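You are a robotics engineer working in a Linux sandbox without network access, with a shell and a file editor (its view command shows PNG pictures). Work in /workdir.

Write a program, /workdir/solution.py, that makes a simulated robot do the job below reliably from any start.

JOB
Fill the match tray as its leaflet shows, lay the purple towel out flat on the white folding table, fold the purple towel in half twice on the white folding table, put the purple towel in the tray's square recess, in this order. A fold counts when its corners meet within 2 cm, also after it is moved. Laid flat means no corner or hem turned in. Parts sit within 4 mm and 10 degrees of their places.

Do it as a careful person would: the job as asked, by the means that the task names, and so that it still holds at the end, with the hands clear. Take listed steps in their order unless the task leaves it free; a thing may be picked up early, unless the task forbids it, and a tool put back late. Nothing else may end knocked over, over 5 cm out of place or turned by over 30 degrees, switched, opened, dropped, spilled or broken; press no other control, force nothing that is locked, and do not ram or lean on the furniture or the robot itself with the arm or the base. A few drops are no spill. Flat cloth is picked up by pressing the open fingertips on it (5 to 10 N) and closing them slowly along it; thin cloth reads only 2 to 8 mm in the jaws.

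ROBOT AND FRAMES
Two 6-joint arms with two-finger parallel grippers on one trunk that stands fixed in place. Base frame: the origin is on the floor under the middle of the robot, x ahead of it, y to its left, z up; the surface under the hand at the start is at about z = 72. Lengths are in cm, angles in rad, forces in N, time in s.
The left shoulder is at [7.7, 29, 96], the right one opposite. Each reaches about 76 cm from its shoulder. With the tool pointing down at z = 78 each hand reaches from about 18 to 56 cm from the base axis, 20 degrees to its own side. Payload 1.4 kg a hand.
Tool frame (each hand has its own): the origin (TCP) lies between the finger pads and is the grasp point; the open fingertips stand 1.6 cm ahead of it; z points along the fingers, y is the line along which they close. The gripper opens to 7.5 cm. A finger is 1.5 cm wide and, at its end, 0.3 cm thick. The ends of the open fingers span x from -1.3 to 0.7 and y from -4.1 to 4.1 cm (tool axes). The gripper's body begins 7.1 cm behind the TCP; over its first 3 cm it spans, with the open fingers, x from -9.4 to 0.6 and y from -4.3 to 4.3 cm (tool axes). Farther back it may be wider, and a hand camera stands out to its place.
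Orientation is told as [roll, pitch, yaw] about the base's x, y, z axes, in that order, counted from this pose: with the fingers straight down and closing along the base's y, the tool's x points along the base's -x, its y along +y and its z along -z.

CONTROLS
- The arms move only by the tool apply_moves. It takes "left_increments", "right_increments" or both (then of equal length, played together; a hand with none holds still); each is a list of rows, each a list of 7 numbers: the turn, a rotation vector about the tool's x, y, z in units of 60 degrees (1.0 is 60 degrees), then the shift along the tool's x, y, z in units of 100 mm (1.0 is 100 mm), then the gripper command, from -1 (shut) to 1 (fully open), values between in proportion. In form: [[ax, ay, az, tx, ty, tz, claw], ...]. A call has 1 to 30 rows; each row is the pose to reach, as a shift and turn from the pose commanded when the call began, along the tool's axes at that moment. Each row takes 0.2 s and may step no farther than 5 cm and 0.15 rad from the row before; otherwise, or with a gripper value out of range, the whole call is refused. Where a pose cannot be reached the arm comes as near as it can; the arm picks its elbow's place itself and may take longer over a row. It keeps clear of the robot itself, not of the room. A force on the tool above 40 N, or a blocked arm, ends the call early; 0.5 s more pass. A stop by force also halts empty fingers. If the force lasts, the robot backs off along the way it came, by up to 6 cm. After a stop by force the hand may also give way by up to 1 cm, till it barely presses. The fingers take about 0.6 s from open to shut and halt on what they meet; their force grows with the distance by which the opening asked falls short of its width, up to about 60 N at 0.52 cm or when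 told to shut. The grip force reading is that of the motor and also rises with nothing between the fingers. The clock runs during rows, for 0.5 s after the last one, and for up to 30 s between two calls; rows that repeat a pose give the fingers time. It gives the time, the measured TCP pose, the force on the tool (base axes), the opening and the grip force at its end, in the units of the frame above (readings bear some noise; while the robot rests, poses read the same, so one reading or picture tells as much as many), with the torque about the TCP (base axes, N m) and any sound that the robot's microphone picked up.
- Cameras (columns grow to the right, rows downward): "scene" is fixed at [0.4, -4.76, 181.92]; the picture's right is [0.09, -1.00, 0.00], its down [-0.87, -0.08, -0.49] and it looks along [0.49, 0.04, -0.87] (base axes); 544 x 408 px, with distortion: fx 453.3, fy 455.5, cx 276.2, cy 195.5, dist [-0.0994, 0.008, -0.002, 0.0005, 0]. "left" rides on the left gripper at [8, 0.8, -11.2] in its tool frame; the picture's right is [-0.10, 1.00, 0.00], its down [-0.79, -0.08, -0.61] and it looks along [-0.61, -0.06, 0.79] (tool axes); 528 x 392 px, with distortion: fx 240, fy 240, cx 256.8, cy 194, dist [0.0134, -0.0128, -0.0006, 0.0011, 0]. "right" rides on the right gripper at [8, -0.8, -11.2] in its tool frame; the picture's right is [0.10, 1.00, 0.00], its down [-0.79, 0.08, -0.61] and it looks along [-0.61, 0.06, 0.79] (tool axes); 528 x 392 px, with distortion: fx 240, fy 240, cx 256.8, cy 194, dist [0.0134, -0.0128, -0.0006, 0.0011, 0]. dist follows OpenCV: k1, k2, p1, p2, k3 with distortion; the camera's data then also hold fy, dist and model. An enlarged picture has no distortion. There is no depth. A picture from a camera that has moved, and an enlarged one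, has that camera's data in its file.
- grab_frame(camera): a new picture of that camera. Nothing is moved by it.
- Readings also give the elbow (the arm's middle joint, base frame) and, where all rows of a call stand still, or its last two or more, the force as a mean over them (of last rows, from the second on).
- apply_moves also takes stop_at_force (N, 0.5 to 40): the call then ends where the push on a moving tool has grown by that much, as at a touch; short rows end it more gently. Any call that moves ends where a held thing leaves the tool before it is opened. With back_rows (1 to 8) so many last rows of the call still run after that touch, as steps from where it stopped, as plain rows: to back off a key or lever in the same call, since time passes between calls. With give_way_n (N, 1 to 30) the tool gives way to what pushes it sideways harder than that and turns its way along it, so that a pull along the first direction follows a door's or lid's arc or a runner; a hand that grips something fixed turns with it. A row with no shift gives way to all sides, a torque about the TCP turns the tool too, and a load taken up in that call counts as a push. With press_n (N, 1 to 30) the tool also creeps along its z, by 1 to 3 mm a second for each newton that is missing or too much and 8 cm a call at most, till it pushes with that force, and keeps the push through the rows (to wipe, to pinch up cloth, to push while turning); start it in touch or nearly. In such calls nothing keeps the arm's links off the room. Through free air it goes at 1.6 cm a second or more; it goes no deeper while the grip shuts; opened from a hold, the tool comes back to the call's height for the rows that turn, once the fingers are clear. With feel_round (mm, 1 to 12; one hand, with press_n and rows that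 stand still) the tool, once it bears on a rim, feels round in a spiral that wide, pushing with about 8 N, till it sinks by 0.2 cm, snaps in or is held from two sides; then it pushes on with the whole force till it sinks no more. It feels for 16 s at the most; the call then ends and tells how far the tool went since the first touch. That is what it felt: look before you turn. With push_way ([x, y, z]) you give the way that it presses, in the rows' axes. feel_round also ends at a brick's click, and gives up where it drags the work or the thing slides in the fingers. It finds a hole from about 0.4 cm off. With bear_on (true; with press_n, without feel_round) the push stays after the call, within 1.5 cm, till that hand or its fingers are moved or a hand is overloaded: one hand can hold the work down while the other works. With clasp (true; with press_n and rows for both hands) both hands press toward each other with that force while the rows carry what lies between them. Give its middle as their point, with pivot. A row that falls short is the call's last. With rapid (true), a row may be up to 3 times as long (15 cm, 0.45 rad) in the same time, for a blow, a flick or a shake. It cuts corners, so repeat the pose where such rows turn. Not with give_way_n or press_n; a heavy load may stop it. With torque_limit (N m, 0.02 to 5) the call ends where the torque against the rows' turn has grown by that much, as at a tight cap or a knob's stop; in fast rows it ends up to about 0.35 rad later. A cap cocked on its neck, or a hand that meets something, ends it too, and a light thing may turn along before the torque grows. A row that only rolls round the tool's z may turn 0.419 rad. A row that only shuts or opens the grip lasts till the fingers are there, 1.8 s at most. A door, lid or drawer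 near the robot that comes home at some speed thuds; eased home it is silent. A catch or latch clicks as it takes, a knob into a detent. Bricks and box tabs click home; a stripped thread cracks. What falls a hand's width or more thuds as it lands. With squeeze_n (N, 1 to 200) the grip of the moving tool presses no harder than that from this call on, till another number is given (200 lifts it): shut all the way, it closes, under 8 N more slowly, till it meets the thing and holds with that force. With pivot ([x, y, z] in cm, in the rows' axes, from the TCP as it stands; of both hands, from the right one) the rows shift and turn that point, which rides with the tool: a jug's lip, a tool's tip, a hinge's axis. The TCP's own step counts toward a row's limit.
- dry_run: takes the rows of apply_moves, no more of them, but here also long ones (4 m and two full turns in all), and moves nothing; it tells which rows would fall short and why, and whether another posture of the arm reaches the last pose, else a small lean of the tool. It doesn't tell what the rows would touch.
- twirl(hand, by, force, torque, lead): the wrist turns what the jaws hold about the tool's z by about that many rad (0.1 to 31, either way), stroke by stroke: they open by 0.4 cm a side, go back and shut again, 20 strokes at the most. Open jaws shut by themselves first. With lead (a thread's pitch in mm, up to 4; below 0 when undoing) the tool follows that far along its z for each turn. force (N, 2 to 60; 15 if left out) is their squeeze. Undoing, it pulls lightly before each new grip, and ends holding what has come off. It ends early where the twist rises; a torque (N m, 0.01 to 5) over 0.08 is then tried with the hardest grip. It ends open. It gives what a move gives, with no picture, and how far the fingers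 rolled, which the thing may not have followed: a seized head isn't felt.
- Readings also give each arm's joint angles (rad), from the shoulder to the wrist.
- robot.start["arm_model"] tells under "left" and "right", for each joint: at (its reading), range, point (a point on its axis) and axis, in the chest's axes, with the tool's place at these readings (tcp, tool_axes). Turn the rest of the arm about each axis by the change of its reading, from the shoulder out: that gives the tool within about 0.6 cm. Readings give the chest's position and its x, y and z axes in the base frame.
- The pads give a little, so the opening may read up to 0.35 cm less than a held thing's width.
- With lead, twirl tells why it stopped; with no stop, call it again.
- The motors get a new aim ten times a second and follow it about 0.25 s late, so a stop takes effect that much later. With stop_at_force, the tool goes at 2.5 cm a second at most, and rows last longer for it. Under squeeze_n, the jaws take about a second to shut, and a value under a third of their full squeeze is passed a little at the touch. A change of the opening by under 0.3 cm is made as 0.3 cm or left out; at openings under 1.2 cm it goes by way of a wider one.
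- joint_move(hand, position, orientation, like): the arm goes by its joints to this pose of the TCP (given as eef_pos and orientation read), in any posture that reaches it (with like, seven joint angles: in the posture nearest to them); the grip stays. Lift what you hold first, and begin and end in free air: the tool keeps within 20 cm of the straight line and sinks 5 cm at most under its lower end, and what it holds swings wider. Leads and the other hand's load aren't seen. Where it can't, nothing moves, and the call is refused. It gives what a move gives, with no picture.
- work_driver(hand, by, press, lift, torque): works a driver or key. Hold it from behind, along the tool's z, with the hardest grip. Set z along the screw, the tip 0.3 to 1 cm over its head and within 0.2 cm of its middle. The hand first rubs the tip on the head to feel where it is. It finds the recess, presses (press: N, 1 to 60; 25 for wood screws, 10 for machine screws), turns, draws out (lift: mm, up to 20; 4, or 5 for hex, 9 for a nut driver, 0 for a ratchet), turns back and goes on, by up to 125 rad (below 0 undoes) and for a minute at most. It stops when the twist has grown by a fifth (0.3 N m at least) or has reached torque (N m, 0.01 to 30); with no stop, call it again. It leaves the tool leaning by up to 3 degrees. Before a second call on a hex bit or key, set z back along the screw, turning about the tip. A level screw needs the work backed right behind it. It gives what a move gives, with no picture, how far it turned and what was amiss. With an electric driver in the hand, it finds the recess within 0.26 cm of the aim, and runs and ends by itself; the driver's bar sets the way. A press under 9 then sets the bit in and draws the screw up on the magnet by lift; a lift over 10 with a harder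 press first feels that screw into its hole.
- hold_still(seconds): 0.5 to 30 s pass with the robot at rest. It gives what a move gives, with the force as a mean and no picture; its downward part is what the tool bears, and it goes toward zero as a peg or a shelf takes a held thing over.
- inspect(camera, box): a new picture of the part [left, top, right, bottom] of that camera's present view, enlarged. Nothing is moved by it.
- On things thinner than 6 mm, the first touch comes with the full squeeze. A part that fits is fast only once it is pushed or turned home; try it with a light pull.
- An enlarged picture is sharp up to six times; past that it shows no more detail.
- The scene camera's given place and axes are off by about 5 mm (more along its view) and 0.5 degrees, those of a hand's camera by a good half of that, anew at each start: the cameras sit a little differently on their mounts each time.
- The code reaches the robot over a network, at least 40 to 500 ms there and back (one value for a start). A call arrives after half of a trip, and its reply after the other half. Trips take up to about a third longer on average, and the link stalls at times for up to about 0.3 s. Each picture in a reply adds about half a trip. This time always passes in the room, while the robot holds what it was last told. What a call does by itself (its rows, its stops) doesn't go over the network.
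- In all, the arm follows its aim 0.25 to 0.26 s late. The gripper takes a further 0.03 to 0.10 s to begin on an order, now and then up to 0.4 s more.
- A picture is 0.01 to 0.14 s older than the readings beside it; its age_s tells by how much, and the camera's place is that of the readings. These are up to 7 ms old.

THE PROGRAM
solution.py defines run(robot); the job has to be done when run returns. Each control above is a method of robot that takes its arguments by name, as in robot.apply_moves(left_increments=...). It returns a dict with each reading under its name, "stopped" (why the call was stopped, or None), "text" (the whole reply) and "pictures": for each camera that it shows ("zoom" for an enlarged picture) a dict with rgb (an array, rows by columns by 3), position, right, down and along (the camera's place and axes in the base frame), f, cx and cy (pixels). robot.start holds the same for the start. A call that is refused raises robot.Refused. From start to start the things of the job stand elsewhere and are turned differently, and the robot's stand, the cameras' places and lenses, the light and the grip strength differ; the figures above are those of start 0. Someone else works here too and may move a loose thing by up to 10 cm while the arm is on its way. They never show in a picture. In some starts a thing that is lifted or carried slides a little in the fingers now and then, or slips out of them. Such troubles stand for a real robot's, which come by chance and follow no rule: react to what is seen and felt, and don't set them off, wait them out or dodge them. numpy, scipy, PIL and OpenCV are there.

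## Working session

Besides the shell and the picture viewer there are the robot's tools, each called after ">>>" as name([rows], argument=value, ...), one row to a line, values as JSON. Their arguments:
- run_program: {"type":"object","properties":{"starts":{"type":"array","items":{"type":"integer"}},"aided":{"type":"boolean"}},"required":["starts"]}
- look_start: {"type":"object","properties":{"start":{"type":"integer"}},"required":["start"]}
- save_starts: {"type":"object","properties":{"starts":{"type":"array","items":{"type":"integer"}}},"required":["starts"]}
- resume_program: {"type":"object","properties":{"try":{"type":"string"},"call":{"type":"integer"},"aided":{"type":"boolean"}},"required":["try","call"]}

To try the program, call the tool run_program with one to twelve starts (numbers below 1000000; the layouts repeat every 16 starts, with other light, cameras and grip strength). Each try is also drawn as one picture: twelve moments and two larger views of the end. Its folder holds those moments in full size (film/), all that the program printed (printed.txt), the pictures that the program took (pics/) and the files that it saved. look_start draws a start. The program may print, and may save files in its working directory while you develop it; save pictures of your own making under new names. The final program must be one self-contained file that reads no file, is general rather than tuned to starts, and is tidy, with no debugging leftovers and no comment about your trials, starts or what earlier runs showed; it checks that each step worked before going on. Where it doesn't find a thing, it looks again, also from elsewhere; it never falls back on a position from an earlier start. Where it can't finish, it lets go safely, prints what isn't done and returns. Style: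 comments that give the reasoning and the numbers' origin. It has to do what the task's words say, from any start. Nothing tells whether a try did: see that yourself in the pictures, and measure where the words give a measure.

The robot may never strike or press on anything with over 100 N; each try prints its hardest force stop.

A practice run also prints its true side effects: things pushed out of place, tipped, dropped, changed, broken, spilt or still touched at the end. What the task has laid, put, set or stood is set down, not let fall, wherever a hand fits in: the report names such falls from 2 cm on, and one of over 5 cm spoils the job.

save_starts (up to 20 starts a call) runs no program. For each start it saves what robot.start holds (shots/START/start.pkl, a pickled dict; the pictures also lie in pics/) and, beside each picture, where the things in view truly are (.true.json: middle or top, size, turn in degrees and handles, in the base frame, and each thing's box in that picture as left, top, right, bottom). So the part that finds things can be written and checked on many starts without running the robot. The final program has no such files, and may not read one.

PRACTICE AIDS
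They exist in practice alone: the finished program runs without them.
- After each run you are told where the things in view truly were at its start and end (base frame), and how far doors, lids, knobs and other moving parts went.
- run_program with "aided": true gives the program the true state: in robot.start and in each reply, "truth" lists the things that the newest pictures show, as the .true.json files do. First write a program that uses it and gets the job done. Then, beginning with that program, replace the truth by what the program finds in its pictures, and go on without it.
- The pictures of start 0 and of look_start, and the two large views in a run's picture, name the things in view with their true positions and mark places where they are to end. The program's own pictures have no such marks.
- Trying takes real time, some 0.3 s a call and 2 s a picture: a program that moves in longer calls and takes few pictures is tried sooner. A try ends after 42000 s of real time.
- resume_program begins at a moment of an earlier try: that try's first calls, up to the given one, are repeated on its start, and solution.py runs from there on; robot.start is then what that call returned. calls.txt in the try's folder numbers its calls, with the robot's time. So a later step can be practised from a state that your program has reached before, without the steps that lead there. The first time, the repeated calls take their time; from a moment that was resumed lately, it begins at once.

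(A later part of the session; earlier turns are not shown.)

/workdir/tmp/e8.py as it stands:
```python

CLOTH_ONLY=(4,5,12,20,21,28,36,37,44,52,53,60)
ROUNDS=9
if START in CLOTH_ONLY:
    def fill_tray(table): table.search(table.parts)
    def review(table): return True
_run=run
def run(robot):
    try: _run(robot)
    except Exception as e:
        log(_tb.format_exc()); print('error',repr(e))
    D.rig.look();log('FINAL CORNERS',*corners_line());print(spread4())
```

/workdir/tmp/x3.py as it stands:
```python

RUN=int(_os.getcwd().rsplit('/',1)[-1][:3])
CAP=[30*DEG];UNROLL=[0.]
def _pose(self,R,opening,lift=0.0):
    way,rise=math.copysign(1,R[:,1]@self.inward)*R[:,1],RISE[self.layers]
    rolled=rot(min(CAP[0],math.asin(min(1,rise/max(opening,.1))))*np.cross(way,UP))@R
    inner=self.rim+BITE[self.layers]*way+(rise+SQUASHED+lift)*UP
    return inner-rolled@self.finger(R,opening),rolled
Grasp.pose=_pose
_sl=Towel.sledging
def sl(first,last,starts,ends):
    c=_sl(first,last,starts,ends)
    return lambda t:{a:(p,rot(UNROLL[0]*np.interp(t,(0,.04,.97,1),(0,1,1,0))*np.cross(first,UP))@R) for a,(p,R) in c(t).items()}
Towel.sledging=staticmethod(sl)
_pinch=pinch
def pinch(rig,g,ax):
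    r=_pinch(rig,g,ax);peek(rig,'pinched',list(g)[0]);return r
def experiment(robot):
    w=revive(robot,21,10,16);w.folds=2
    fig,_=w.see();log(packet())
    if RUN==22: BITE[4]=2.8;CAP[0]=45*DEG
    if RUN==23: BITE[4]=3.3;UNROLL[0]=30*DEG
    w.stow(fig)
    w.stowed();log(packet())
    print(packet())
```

View /workdir/tmp/a.png

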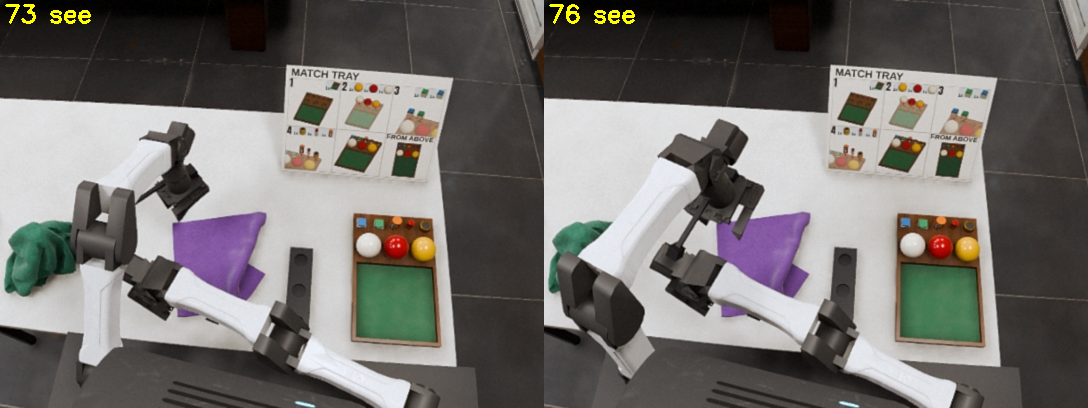

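```bash
cd /workdir; wc -l src/*.py tmp/hooks.py tmp/e8.py tmp/x0.py tmp/x3.py; cat src/10_base.py
```

```text
   227 src/10_base.py
   326 src/20_rig.py
   360 src/30_tray.py
   192 src/40_parts.py
   497 src/50_fill.py
   126 src/60_outline.py
   250 src/70_cloth.py
   362 src/80_towel.py
    34 src/90_main.py
   111 src/base.py
    46 src/dev.py
    87 src/dev2.py
    49 tmp/hooks.py
    12 tmp/e8.py
    26 tmp/x0.py
    25 tmp/x3.py
  2730 total
"""Fill the match tray, lay the towel flat, fold it twice and put it in the tray's recess.

Lengths are in cm and angles in rad, in the base frame. The program first calibrates both arms and all three
cameras on the empty tray. After that it finds every thing afresh before it touches it, and looks at the result
of every step.
"""
import copy
import functools
import heapq
import itertools
import math

import cv2
import numpy as np
from scipy.ndimage import gaussian_filter1d, minimum_filter1d
from scipy.optimize import least_squares
from scipy.spatial.distance import cdist
from scipy.spatial.transform import Rotation

TABLE = 72.0                        # height of the table top, as the task gives it
UP = np.array([0.0, 0.0, 1.0])
DOWN = np.diag([-1.0, 1.0, -1.0])   # the tool's axes with the fingers straight down
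SIDES = ('left', 'right')
DEG = math.pi / 180


class Trouble(Exception):
    """A step did not work out; the text says which."""


# ---------------------------------------------------------------------------------------------------- geometry

def norm(v):
    return float(np.linalg.norm(v))


def unit(v):
    return np.asarray(v, float) / max(norm(v), 1e-9)


def wrap(angle, period=2 * math.pi):
    return (angle + period / 2) % period - period / 2


def rot(vector):
    return cv2.Rodrigues(np.array(vector, float))[0]


def rotvec(matrix):
    return Rotation.from_matrix(matrix).as_rotvec()


def at(point, z):
    """The point moved to the height z."""
    return np.array([point[0], point[1], z], float)


def heading(v):
    return math.atan2(v[1], v[0])


def toward(angle):
    return np.array([math.cos(angle), math.sin(angle), 0.0])


def attitude(yaw, tilt=0.0):
    """Tool axes with the jaws level, the fingers leaning by tilt from straight down toward the heading yaw."""
    return rot([0, 0, yaw]) @ rot([0, -tilt, 0]) @ DOWN


def hand_yaw(R):
    return heading(R[:, 1]) - math.pi / 2


# -------------------------------------------------------------------------------------------------- kinematics
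# The lengths and ranges are those of robot.start["arm_model"], put into closed form: turret, shoulder, elbow,
# wrist pitch, wrist swing and roll. The TCP lies HAND_OFFSET beside the roll axis.

SHOULDER = {'left': np.array([6.0, 30.0, 96.0]), 'right': np.array([6.0, -30.0, 96.0])}
TURRET, UPPER, FORE, FORE_BEND, WRIST, HAND, HAND_OFFSET = 2.0, 26.4, 25.23, 0.2403, 7.4, 16.63, 4.4
LIMITS = np.array([[-2.5, 2.5], [-1.535, 2.059], [0.035, 3.054], [-1.535, 1.535], [-1.535, 1.535], [-2.059, 2.059]])


def solve(side, p, R):
    """The joint angles for a tool pose, and how far the arm is stretched (1 is straight)."""
    x, z = R[:, 0], R[:, 2]
    w = p - HAND_OFFSET * x - HAND * z - SHOULDER[side]
    turret = math.atan2(w[1], w[0])
    c, s = math.cos(turret), math.sin(turret)
    pitch = math.atan2(z[0] * c + z[1] * s, z[2]) % (2 * math.pi)
    swing = math.asin(max(-1.0, min(1.0, z[1] * c - z[0] * s)))
    r = w[0] * c + w[1] * s - TURRET - WRIST * math.sin(pitch)
    h = w[2] - WRIST * math.cos(pitch)
    d = math.hypot(r, h)
    bend = math.acos(max(-1.0, min(1.0, (d * d - UPPER ** 2 - FORE ** 2) / (2 * UPPER * FORE))))
    shoulder = math.atan2(r, h) - math.atan2(FORE * math.sin(bend), UPPER + FORE * math.cos(bend))
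    elbow = bend + FORE_BEND
    axis = np.array([c * math.cos(pitch), s * math.cos(pitch), -math.sin(pitch)])
    roll = math.atan2(-(axis @ R[:, 1]), axis @ x)
    return np.array([turret, shoulder, elbow, wrap(pitch - shoulder - elbow), swing, roll]), d / (UPPER + FORE)


def skeleton(side, q):
    """Shoulder, elbow, wrist, the root of the hand and the TCP as points, and the tool's axes."""
    out = toward(q[0])
    points = [SHOULDER[side] + TURRET * out]
    for length, angle in (UPPER, q[1]), (FORE, q[1] + q[2] - FORE_BEND), (WRIST, q[1] + q[2] + q[3]):
        points.append(points[-1] + length * (out * math.sin(angle) + UP * math.cos(angle)))
    R = rot([0, 0, q[0]]) @ rot([0, q[1] + q[2] + q[3], 0]) @ rot([-q[4], 0, 0]) @ rot([0, 0, q[5]])
    return np.array(points + [points[-1] + HAND * R[:, 2] + HAND_OFFSET * R[:, 0]]), R


def forward(side, q):
    points, R = skeleton(side, q)
    return points[-1], R


def ease(t):
    return 0.3 * t + 0.7 * t * t * (3 - 2 * t)


def glide(start, end, step=3.0, rows=1):
    """Rows (place, axes, opening) along the straight line between two such poses, eased at both ends.

    step is the mean travel in a row of 0.2 s; the ease makes the fastest row 1.35 times as long.
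    """
    turn = rotvec(start[1].T @ end[1])
    n = max(rows, math.ceil(norm(end[0] - start[0]) / step), math.ceil(norm(turn) / min(0.095, step / 15)))
    return [(start[0] + t * (end[0] - start[0]), start[1] @ rot(t * turn), start[2] + t * (end[2] - start[2]))
            for t in ease(np.arange(1, n + 1) / n)]


# ---------------------------------------------------------------------------------------------------- pictures

def table_white(rgb):
    """The colour of the white table in a picture, which is the largest bright grey thing in it."""
    pixels = rgb.reshape(-1, 3).astype(np.float32)
    low, high = pixels.min(1), pixels.max(1)
    return np.median(pixels[(low >= np.percentile(low, 80)) & (high - low < 0.3 * high)], 0)


def sample(image, pixels, outside=0.0):
    """The image's values at pixel positions of any shape."""
    flat = np.asarray(pixels, np.float32).reshape(-1, 2)
    count = len(flat)
    grid = np.resize(flat, (count // 1000 + 1, 1000, 2))    # remap takes no more than 32767 columns
    values = cv2.remap(image, grid[..., 0], grid[..., 1], cv2.INTER_LINEAR, borderValue=(outside,) * 3)
    return values.reshape((-1,) + image.shape[2:])[:count].reshape(np.shape(pixels)[:-1] + image.shape[2:])


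def ramp(values, low, high):
    return np.clip((values - low) / (high - low), 0, 1)


class View:
    """A picture, scaled so that the table is white (1, 1, 1), with the place c and the axes R of its camera."""

    def __init__(self, picture, white):
        self.rgb = picture['rgb'].astype(np.float32) / white
        self.size = np.array(self.rgb.shape[1::-1])
        self.c = np.array(picture['position'], float)
        u, _, v = np.linalg.svd(np.array([picture['right'], picture['down'], picture['along']], float).T)
        self.R = u @ v
        self.f = float(picture['f'])
        self.K = np.array([[self.f, 0, picture['cx']], [0, picture.get('fy', self.f), picture['cy']], [0, 0, 1.0]])
        self.dist = np.array(picture.get('dist', np.zeros(5)), float)
        self.smooth = cv2.GaussianBlur(self.rgb, (0, 0), 0.7)
        self.hsv = cv2.cvtColor(self.smooth, cv2.COLOR_RGB2HSV)
        self.hidden = np.zeros(self.rgb.shape[:2], np.uint8)    # where the robot itself is in the way

    def moved(self, change):
        """The same picture, its camera turned by change[:3] and shifted by change[3:]."""
        other = copy.copy(self)
        other.R, other.c = rot(change[:3]) @ self.R, self.c + change[3:6]
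        return other

    def project(self, points):
        q = (np.asarray(points, float) - self.c) @ self.R
        depth = np.maximum(q[..., 2], 0.5)
        x, y = q[..., 0] / depth, q[..., 1] / depth
        if self.dist.any():
            k1, k2, p1, p2, k3 = self.dist
            r2 = np.minimum(x * x + y * y, 2.2)     # outside the picture the lens polynomial folds back
            g = 1 + r2 * (k1 + r2 * (k2 + r2 * k3))
            x, y = x * g + 2 * p1 * x * y + p2 * (r2 + 2 * x * x), y * g + p1 * (r2 + 2 * y * y) + 2 * p2 * x * y
        return np.stack([self.K[0, 0] * x + self.K[0, 2], self.K[1, 1] * y + self.K[1, 2]], -1)

    def rays(self, pixels):
        pixels = np.asarray(pixels, float)
        flat = cv2.undistortPoints(pixels.reshape(-1, 1, 2).copy(), self.K, self.dist)[:, 0]
        rays = np.c_[flat, np.ones(len(flat))] @ self.R.T
        return (rays / np.linalg.norm(rays, axis=1, keepdims=True)).reshape(pixels.shape[:-1] + (3,))

    def on_plane(self, pixels, z):
        rays = self.rays(pixels)
        return self.c + rays * ((z - self.c[2]) / np.minimum(rays[..., 2], -1e-3))[..., None]

    def shows(self, pixels, margin=3):
        return ((pixels >= margin) & (pixels <= self.size - 1 - margin)).all(-1)

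    def scale(self, point):
        """Pixels per cm at a point."""
        return self.f / max((np.asarray(point) - self.c) @ self.R[:, 2], 1.0)

    def tint(self, hue, spread, saturation, value=0.15):
        """0 to 1 for each pixel: its hue is within spread of hue (degrees), and it is that vivid and bright."""
        h, s, v = cv2.split(self.hsv)
        return (ramp(abs(wrap(h - hue, 360)), spread + 2, spread - 2) * ramp(s, saturation - 0.06, saturation + 0.06)
                * ramp(v, value - 0.04, value + 0.04)).astype(np.float32)


class Chart:
    """A square grid on a level plane, to look at pictures from straight above. Rows go along x, columns along y."""

    def __init__(self, low, high, cell):
        self.low, self.cell = np.array(low[:2], float), cell
        axes = [np.arange(low[i], high[i], cell) for i in (0, 1)]
        self.xy = np.stack(np.meshgrid(*axes, indexing='ij'), -1)

    def draw(self, view, image, z, outside=0.0):
        return sample(image, view.project(np.dstack([self.xy, np.full(self.xy.shape[:2], z)])), outside)

    def pixels(self, points):
        return ((np.asarray(points)[..., :2] - self.low) / self.cell)[..., ::-1]

    def places(self, pixels):
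        return np.asarray(pixels, float)[..., ::-1] * self.cell + self.low
```

```bash
cd /workdir; cat src/20_rig.py
```

```text
# ------------------------------------------------------------------------------------------------------ the rig

OPEN = 7.5
# Friction holds a joint until its command leads the reading by this much, going down and going up
# (measured with small steps of each joint; the values are kept up to date as the arm moves).
DEAD_BAND = np.array([[-4.5, -16.0, -9.0, -9.0, -9.0, -6.0], [4.5, 11.5, 7.0, 8.0, 9.0, 6.0]]) / 1000
STIFFNESS = np.array([60.0, 61.0, 60.0, 19.0, 19.0, 19.0])     # N m per rad of lead, from pressing on the table
# Against its readings each arm's mount is pitched up, and its joints sag by as much. The readings are true at one
# pose, with the fingers down and this far from the shoulder. All three were measured with pictures and touches.
MOUNT, SAG, TRUE_AT = rot([0, -1.4 * DEG, 0]), np.array([0, 1.25, 0.4, -0.4, 0, 0]) * DEG, np.array([34.0, 0.0, -2.0])
# The outline of an open finger in the tool's axes, measured on enlarged side views of the gripper:
# z, the least and the greatest x, and the thickness there.
FINGER = np.array([[1.6, -0.45, 0.65, 0.3], [-1.0, -2.9, 0.7, 0.8], [-3.0, -4.8, 0.75, 1.5], [-4.2, -6.3, 0.8, 1.9],
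                   [-5.3, -9.5, 0.8, 2.2], [-6.3, -9.5, 0.8, 2.3]])
TIP = FINGER[0, 0]


def finger_corners(opening, sign):
    return np.array([[x, sign * (opening / 2 + y), z] for z, x0, x1, thick in FINGER for x in (x0, x1)
                     for y in (0, thick)])


class Arm:
    """One arm. Its poses are true ones: the readings plus the joint offsets and the shift found by calibration."""

    def __init__(self, side, start):
        self.side = side
        self.trim(SAG, 0.0)
        self.band = DEAD_BAND.copy()
        self.opening = OPEN
        self.take(start)
        self.picture = start['pictures'][side]
        self.white = table_white(self.picture['rgb'])
        view = View(self.picture, self.white)
        p, R = self.command = forward(side, self.read)
        self.eye, self.eye_axes = self.given_eye = (view.c - p) @ R, R.T @ view.R
        self.command_known = False

    def take(self, reply):
        """Keeps a reply's readings. The tool's pose has more digits than the joint angles, so they come from it."""
        R = Rotation.from_euler('xyz', reply[self.side + '_orientation']).as_matrix() @ DOWN
        self.read = solve(self.side, np.array(reply[self.side + '_eef_pos'], float), R)[0]
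        self.gap = float(reply[self.side + '_finger_gap'])
        self.force = np.array(reply.get(self.side + '_mean force', reply[self.side + '_ft_force']), float)

    def trim(self, offset, error):
        """Sets the joints' offsets, and the shift that leaves only this error where the readings are true."""
        home = SHOULDER[self.side] + TRUE_AT
        self.offset = offset
        self.shift = home + error - MOUNT @ forward(self.side, solve(self.side, home, DOWN)[0] + offset)[0]

    def skeleton(self, read):
        points, R = skeleton(self.side, read + self.offset)
        return points @ MOUNT.T + self.shift, MOUNT @ R

    def pose_at(self, read):
        points, R = self.skeleton(read)
        return points[-1], R

    def joints(self, p, R):
        """What the joints read at a true pose, and how far the arm is stretched there."""
        q, stretch = solve(self.side, (p - self.shift) @ MOUNT, MOUNT.T @ R)
        return q - self.offset, stretch

    @property
    def pose(self):
        return (*self.pose_at(self.read), self.opening)

    def slack(self, p, R):
        """How far (rad) a pose is from the nearest joint limit or from the straight arm; below 0 it is out of reach."""
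        q, stretch = self.joints(p, R)
        return min((q - LIMITS[:, 0]).min(), (LIMITS[:, 1] - q).min(), (0.995 - stretch) * 8)

    def eased(self, p, R):
        """The axes R, with the fingers leaning outward as much more as the wrist's range and the arm's length need."""
        for _ in range(25):
            q, stretch = self.joints(p, R)
            excess = max((q[3] - LIMITS[3, 1] + 0.03) / 3, (stretch - 0.993) * 2)
            if excess < 3e-4:
                break
            R = rot(min(excess, 0.1) * toward(q[0] - math.pi / 2)) @ R
        return R

    def pushing(self, p, R, force):
        """The pose to ask for so that the tool, stopped at (p, R), pushes with this force. The joints are springs."""
        q = self.joints(p, R)[0]
        levers = np.array([self.pose_at(q + 1e-4 * joint)[0] - self.pose_at(q)[0] for joint in np.eye(6)]) / 1e-2
        return self.pose_at(q + levers @ force / STIFFNESS)

    def path(self, *stops, step=3.0, rows=1):
        """Rows from the present pose through the stops, each (place, axes) or (place, axes, opening)."""
        result = [self.pose]
        for stop in stops:
            result += glide(result[-1], (np.asarray(stop[0], float), *stop[1:], result[-1][2])[:3], step, rows)
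        return result[1:]

    def swing(self, p, R, opening=None, start=None):
        """Rows to a pose with all joints turning evenly, for long ways through free air."""
        start = start or self.pose
        q0, q1 = (self.joints(place, self.eased(place, axes))[0] for place, axes in (start[:2], (p, R)))
        coarse = [self.pose_at(q0 + t * (q1 - q0)) for t in np.linspace(0, 1, 7)]
        n = math.ceil(sum(max(norm(b[0] - a[0]) / 3.4, norm(rotvec(a[1].T @ b[1])) / 0.1)
                          for a, b in zip(coarse, coarse[1:]))) + 1
        poses = [self.pose_at(q0 + ease(t) * (q1 - q0)) for t in np.arange(1, n + 1) / n]
        floor = min(start[0][2], p[2])
        return [(at(place, max(place[2], floor)), axes, start[2] if opening is None else opening) for place, axes in poses]

    def commands(self, rows):
        """The poses to command for these rows: each joint leads by its dead band in the way that it turns."""
        low, high = self.band
        lead = np.clip(solve(self.side, *self.command)[0] - self.read, low, high)
        before, result = self.read, []
        for p, R, opening in rows:
            q = self.joints(p, self.eased(p, R))[0]
            lead = np.clip(lead + (q - before) / 0.003 * (high - low), low, high)
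            result.append((*forward(self.side, np.clip(q + lead, *(0.995 * LIMITS.T))), opening))
            before = q
        return result

    def learn(self, before):
        """After a free move, what a joint still lags behind its command is the edge of its dead band."""
        lead = solve(self.side, *self.command)[0] - self.read
        for j, moved in enumerate(self.read - before):
            edge = int(moved > 0)
            if 0.003 < abs(moved) < 0.12 and abs(lead[j] - self.band[edge, j]) < 0.008:
                self.band[edge, j] += 0.35 * (lead[j] - self.band[edge, j])

    def camera(self, p, R, view=None):
        """A view (by default a blank one) with its camera where it is when the tool has this pose."""
        view = copy.copy(view or View(self.picture, self.white))
        view.c, view.R = p + R @ self.eye, R @ self.eye_axes
        return view

    def finger_mask(self, view, grow=0.15):
        """Where the fingers and the gripper's body cover a picture of this hand, with a margin of grow cm."""
        mask = np.zeros(view.rgb.shape[:2], np.uint8)
        local = self.camera(np.zeros(3), np.eye(3), view)
        body = np.array(list(itertools.product((-9.5, 0.9), (-6.5, 6.5), (-6.0, -9.0))))
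        pieces = [finger_corners(self.gap, sign)[i:i + 8] for sign in (-1, 1) for i in range(0, 20, 4)]
        for corners in pieces + [body]:
            cv2.fillConvexPoly(mask, cv2.convexHull(np.round(local.project(corners)).astype(np.int32)), 1)
        size = 2 * round(grow * local.scale(np.zeros(3))) + 1
        return cv2.dilate(mask, np.ones((size, size), np.uint8))


class Rig:
    """The robot: two arms and three cameras."""

    def __init__(self, robot):
        self.robot = robot
        self.arms = {side: Arm(side, robot.start) for side in SIDES}
        picture = robot.start['pictures']['scene']
        self.white = table_white(picture['rgb'])
        self.scene = View(picture, self.white)

    def take(self, reply):
        for arm in self.arms.values():
            arm.take(reply)
        return reply

    def move(self, paths, touching=False, **options):
        """Plays the rows of one or both arms, {arm: rows}. Returns why it stopped early, or None."""
        count = max(len(rows) for rows in paths.values())
        tracks = {arm: [(*arm.command, arm.opening)] + arm.commands(rows + rows[-1:] * (count - len(rows)))
                  for arm, rows in paths.items()}
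        i = 1
        while i < len(next(iter(tracks.values()))):
            # The lead can make a row longer than the 5 cm and 0.15 rad allowed; such rows are halved.
            if any(norm(t[i][0] - t[i - 1][0]) > 4.9 or norm(rotvec(t[i][1].T @ t[i - 1][1])) > 0.135
                   for t in tracks.values()):
                for track in tracks.values():
                    track.insert(i, halfway(track[i - 1], track[i]))
            else:
                i += 1
        before = {arm: arm.read for arm in paths}
        done = 1
        while done < i:
            # A call ends after 30 rows, or at 1.4 rad from its start, where turn vectors begin to overstate a step.
            end = done + 1
            while end < min(i, done + 30) and all(norm(rotvec(t[done - 1][1].T @ t[end][1])) < 1.4
                                                  for t in tracks.values()):
                end += 1
            stopped = self.play({arm: track[done:end] for arm, track in tracks.items()}, touching, options)
            if stopped:
                return stopped
            done = end
        if not touching:
            for arm in paths:
                arm.learn(before[arm])
        return None

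    def play(self, tracks, touching, options):
        for arm, track in tracks.items():
            p0, R0 = arm.command
            options = {**options, arm.side + '_increments': [
                [*map(float, rotvec(R0.T @ R) / (60 * DEG)), *map(float, (p - p0) @ R0 / 10),
                 float(np.clip(2 * opening / OPEN - 1, -1, 1))] for p, R, opening in track]}
        stopped = self.take(self.robot.apply_moves(**options))['stopped']
        for arm, track in tracks.items():
            arm.command, arm.opening = track[-1][:2], track[-1][2]
            if not touching and abs(solve(arm.side, *arm.command)[0] - arm.read).max() > 0.08:
                stopped = stopped or 'fell short'
        for arm in tracks:
            if stopped:
                # The robot has changed the commanded pose by itself; it lies near the reading.
                arm.command, arm.command_known = forward(arm.side, arm.read + arm.band.mean(0)), False
        return stopped

    def renew(self, arm):
        """Makes the commanded pose known exactly, by commanding the present one outright. For free air only."""
        if not arm.command_known:
            p, R = forward(arm.side, arm.read)
            angles = Rotation.from_matrix(R @ DOWN).as_euler('xyz')
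            try:
                self.take(self.robot.joint_move(hand=arm.side, position=p.tolist(), orientation=angles.tolist()))
            except self.robot.Refused:
                return
            arm.command, arm.command_known = (p, R), True

    def settle(self, arm, p, R, within=0.15, tries=2):
        """Trims the last millimetres that friction has left."""
        for _ in range(tries):
            now = arm.pose
            if norm(now[0] - p) < within and norm(rotvec(now[1].T @ R)) < 0.02:
                break
            self.move({arm: arm.path((p, R), step=0.6, rows=2)})

    def look(self, arm=None, around=None, margin=0.0):
        """A new picture of a hand's camera, or of the scene camera; enlarged around some points if they are given."""
        name = arm.side if arm else 'scene'
        whole = arm.camera(*arm.pose[:2]) if arm else self.scene
        box = None
        if around is not None:
            pixels = np.clip(whole.project(np.reshape(around, (-1, 3))), 0, whole.size)
            grow = margin * whole.scale(np.reshape(around, (-1, 3)).mean(0))
            # Enlarging adds detail up to six times; the box gets the picture's own shape and stays inside it.
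            half = max(((np.ptp(pixels, axis=0) / 2 + grow) / whole.size).max(), 0.5 / 6) * whole.size
            if half[0] < 0.42 * whole.size[0]:
                middle = np.clip((pixels.min(0) + pixels.max(0)) / 2, half, whole.size - half)
                box = [int(round(value)) for value in (*(middle - half), *(middle + half))]
        if box:
            picture = self.robot.inspect(camera=name, box=box)['pictures']['zoom']
        else:
            picture = self.robot.grab_frame(camera=name)['pictures'][name]
        view = View(picture, arm.white if arm else self.white)
        if arm:
            # An arm may still be settling when its move has ended, so the picture's own reading counts.
            R = view.R @ arm.given_eye[1].T
            arm.read = solve(arm.side, view.c - R @ arm.given_eye[0], R)[0]
            whole = arm.camera(*arm.pose[:2], view)
        view.c, view.R = whole.c, whole.R
        view.hidden = arm.finger_mask(view) if arm else self.arms_mask(view)
        return view

    def arms_mask(self, view, postures=None):
        """Where the arms cover a scene picture, drawn as rows of balls that hold links, motors and hand cameras."""
        mask = np.zeros(view.rgb.shape[:2], np.uint8)
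        for arm, read in (postures or {arm: arm.read for arm in self.arms.values()}).items():
            points, R = arm.skeleton(read)
            tcp = points[-1]
            links = [(points[0] - 10 * UP, points[0], 4.5), (points[0], points[1], 5.0), (points[1], points[2], 6.0),
                     (points[2], points[3], 6.0), (points[3], tcp + R @ [-4.4, 0, -8], 4.0),
                     (tcp + R @ [-4.4, 0, -5], tcp + R @ [-4.4, 0, -8], 7.0), (tcp + R @ [0, 4, 1], tcp + R @ [0, -4, 1], 1.5),
                     (tcp + R @ [-4.4, 0, -12.5], tcp + R @ [8.8, 0, -12.1], 2.0)]
            for a, b, radius in links:
                beads = np.linspace(a, b, 2 + int(2 * norm(b - a) / radius))
                for bead, pixel in zip(beads, np.clip(view.project(beads), -9000, 9000).astype(int).tolist()):
                    if unit(bead - view.c) @ view.R[:, 2] > 0.4:
                        cv2.circle(mask, pixel, int(min(radius * view.scale(bead), 2000)) + 1, 1, -1)
        return mask

    def park(self, *arms, clear=None):
        """Swings arms out to their own sides; given points, to where they hide the least of the ground between them."""
        paths = {}
        for arm in arms:
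            yaws = np.array([70, 40, 5, 120] if clear is not None else [70]) * DEG * (1 if arm.side == 'left' else -1)
            poses = [(at(SHOULDER[arm.side] + 26 * toward(yaw), 97.0), attitude(yaw, 10 * DEG)) for yaw in yaws]
            if clear is not None:
                ground = np.zeros(self.scene.rgb.shape[:2], np.uint8)
                cv2.fillConvexPoly(ground, cv2.convexHull(self.scene.project(clear).astype(np.int32)), 1)
                poses.sort(key=lambda pose: round(
                    20 * (ground & self.arms_mask(self.scene, {arm: arm.joints(*pose)[0]})).sum()
                    / max(ground.sum(), 1)))
            if norm(poses[0][0] - arm.pose[0]) > 2:
                paths[arm] = self.over(arm, *poses[0])
        if paths:
            self.move(paths)

    def over(self, arm, p, R, opening=None, height=85.0):
        """Rows that rise to a height above everything on the table, swing across and come straight down to a pose."""
        def aloft(place, axes):
            stops = [place + max(0.0, height - place[2]) * way_up(axes)]
            if stops[0][0] < 32 and stops[0][2] < 92:
                stops.append(np.array([32, *stops[0][1:]]))     # the hand turns only where it can't meet the shelf
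            return stops

        start, p = arm.pose, np.asarray(p, float)
        if norm((p - start[0])[:2]) < 3 and norm(rotvec(R.T @ start[1])) < 0.2:
            return arm.path((p, R, start[2] if opening is None else opening))
        rows = arm.path(*[(stop, start[1]) for stop in aloft(*start[:2]) if norm(stop - start[0]) > 1])
        *down, top = [p] + [stop for stop in aloft(p, R) if norm(stop - p) > 0.5]
        rows += arm.swing(top, R, opening, rows[-1] if rows else None)
        for stop in reversed(down):
            rows += glide(rows[-1], (stop, R, rows[-1][2]), 2.5, 2)
        return rows

    def go(self, arm, p, R, opening=None, height=85.0):
        """Takes one arm to a pose by way of free air, after parking the other one."""
        self.park(*(other for other in self.arms.values() if other is not arm))
        self.renew(arm)
        return self.move({arm: self.over(arm, p, R, opening, height)})

    def grip(self, openings, rows=1, **options):
        """Moves only the fingers, {arm: opening}."""
        return self.play({arm: [(*arm.command, opening)] * rows for arm, opening in openings.items()}, True, options)


def way_up(R):
    """The step for each cm of rise: straight up, but out from under the shelf if the fingers lean toward the robot."""
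    return np.array([max(0.0, R[0, 2] / R[2, 2]), 0.0, 1.0])


def halfway(a, b):
    return (a[0] + b[0]) / 2, a[1] @ rot(rotvec(a[1].T @ b[1]) / 2), b[2]
```

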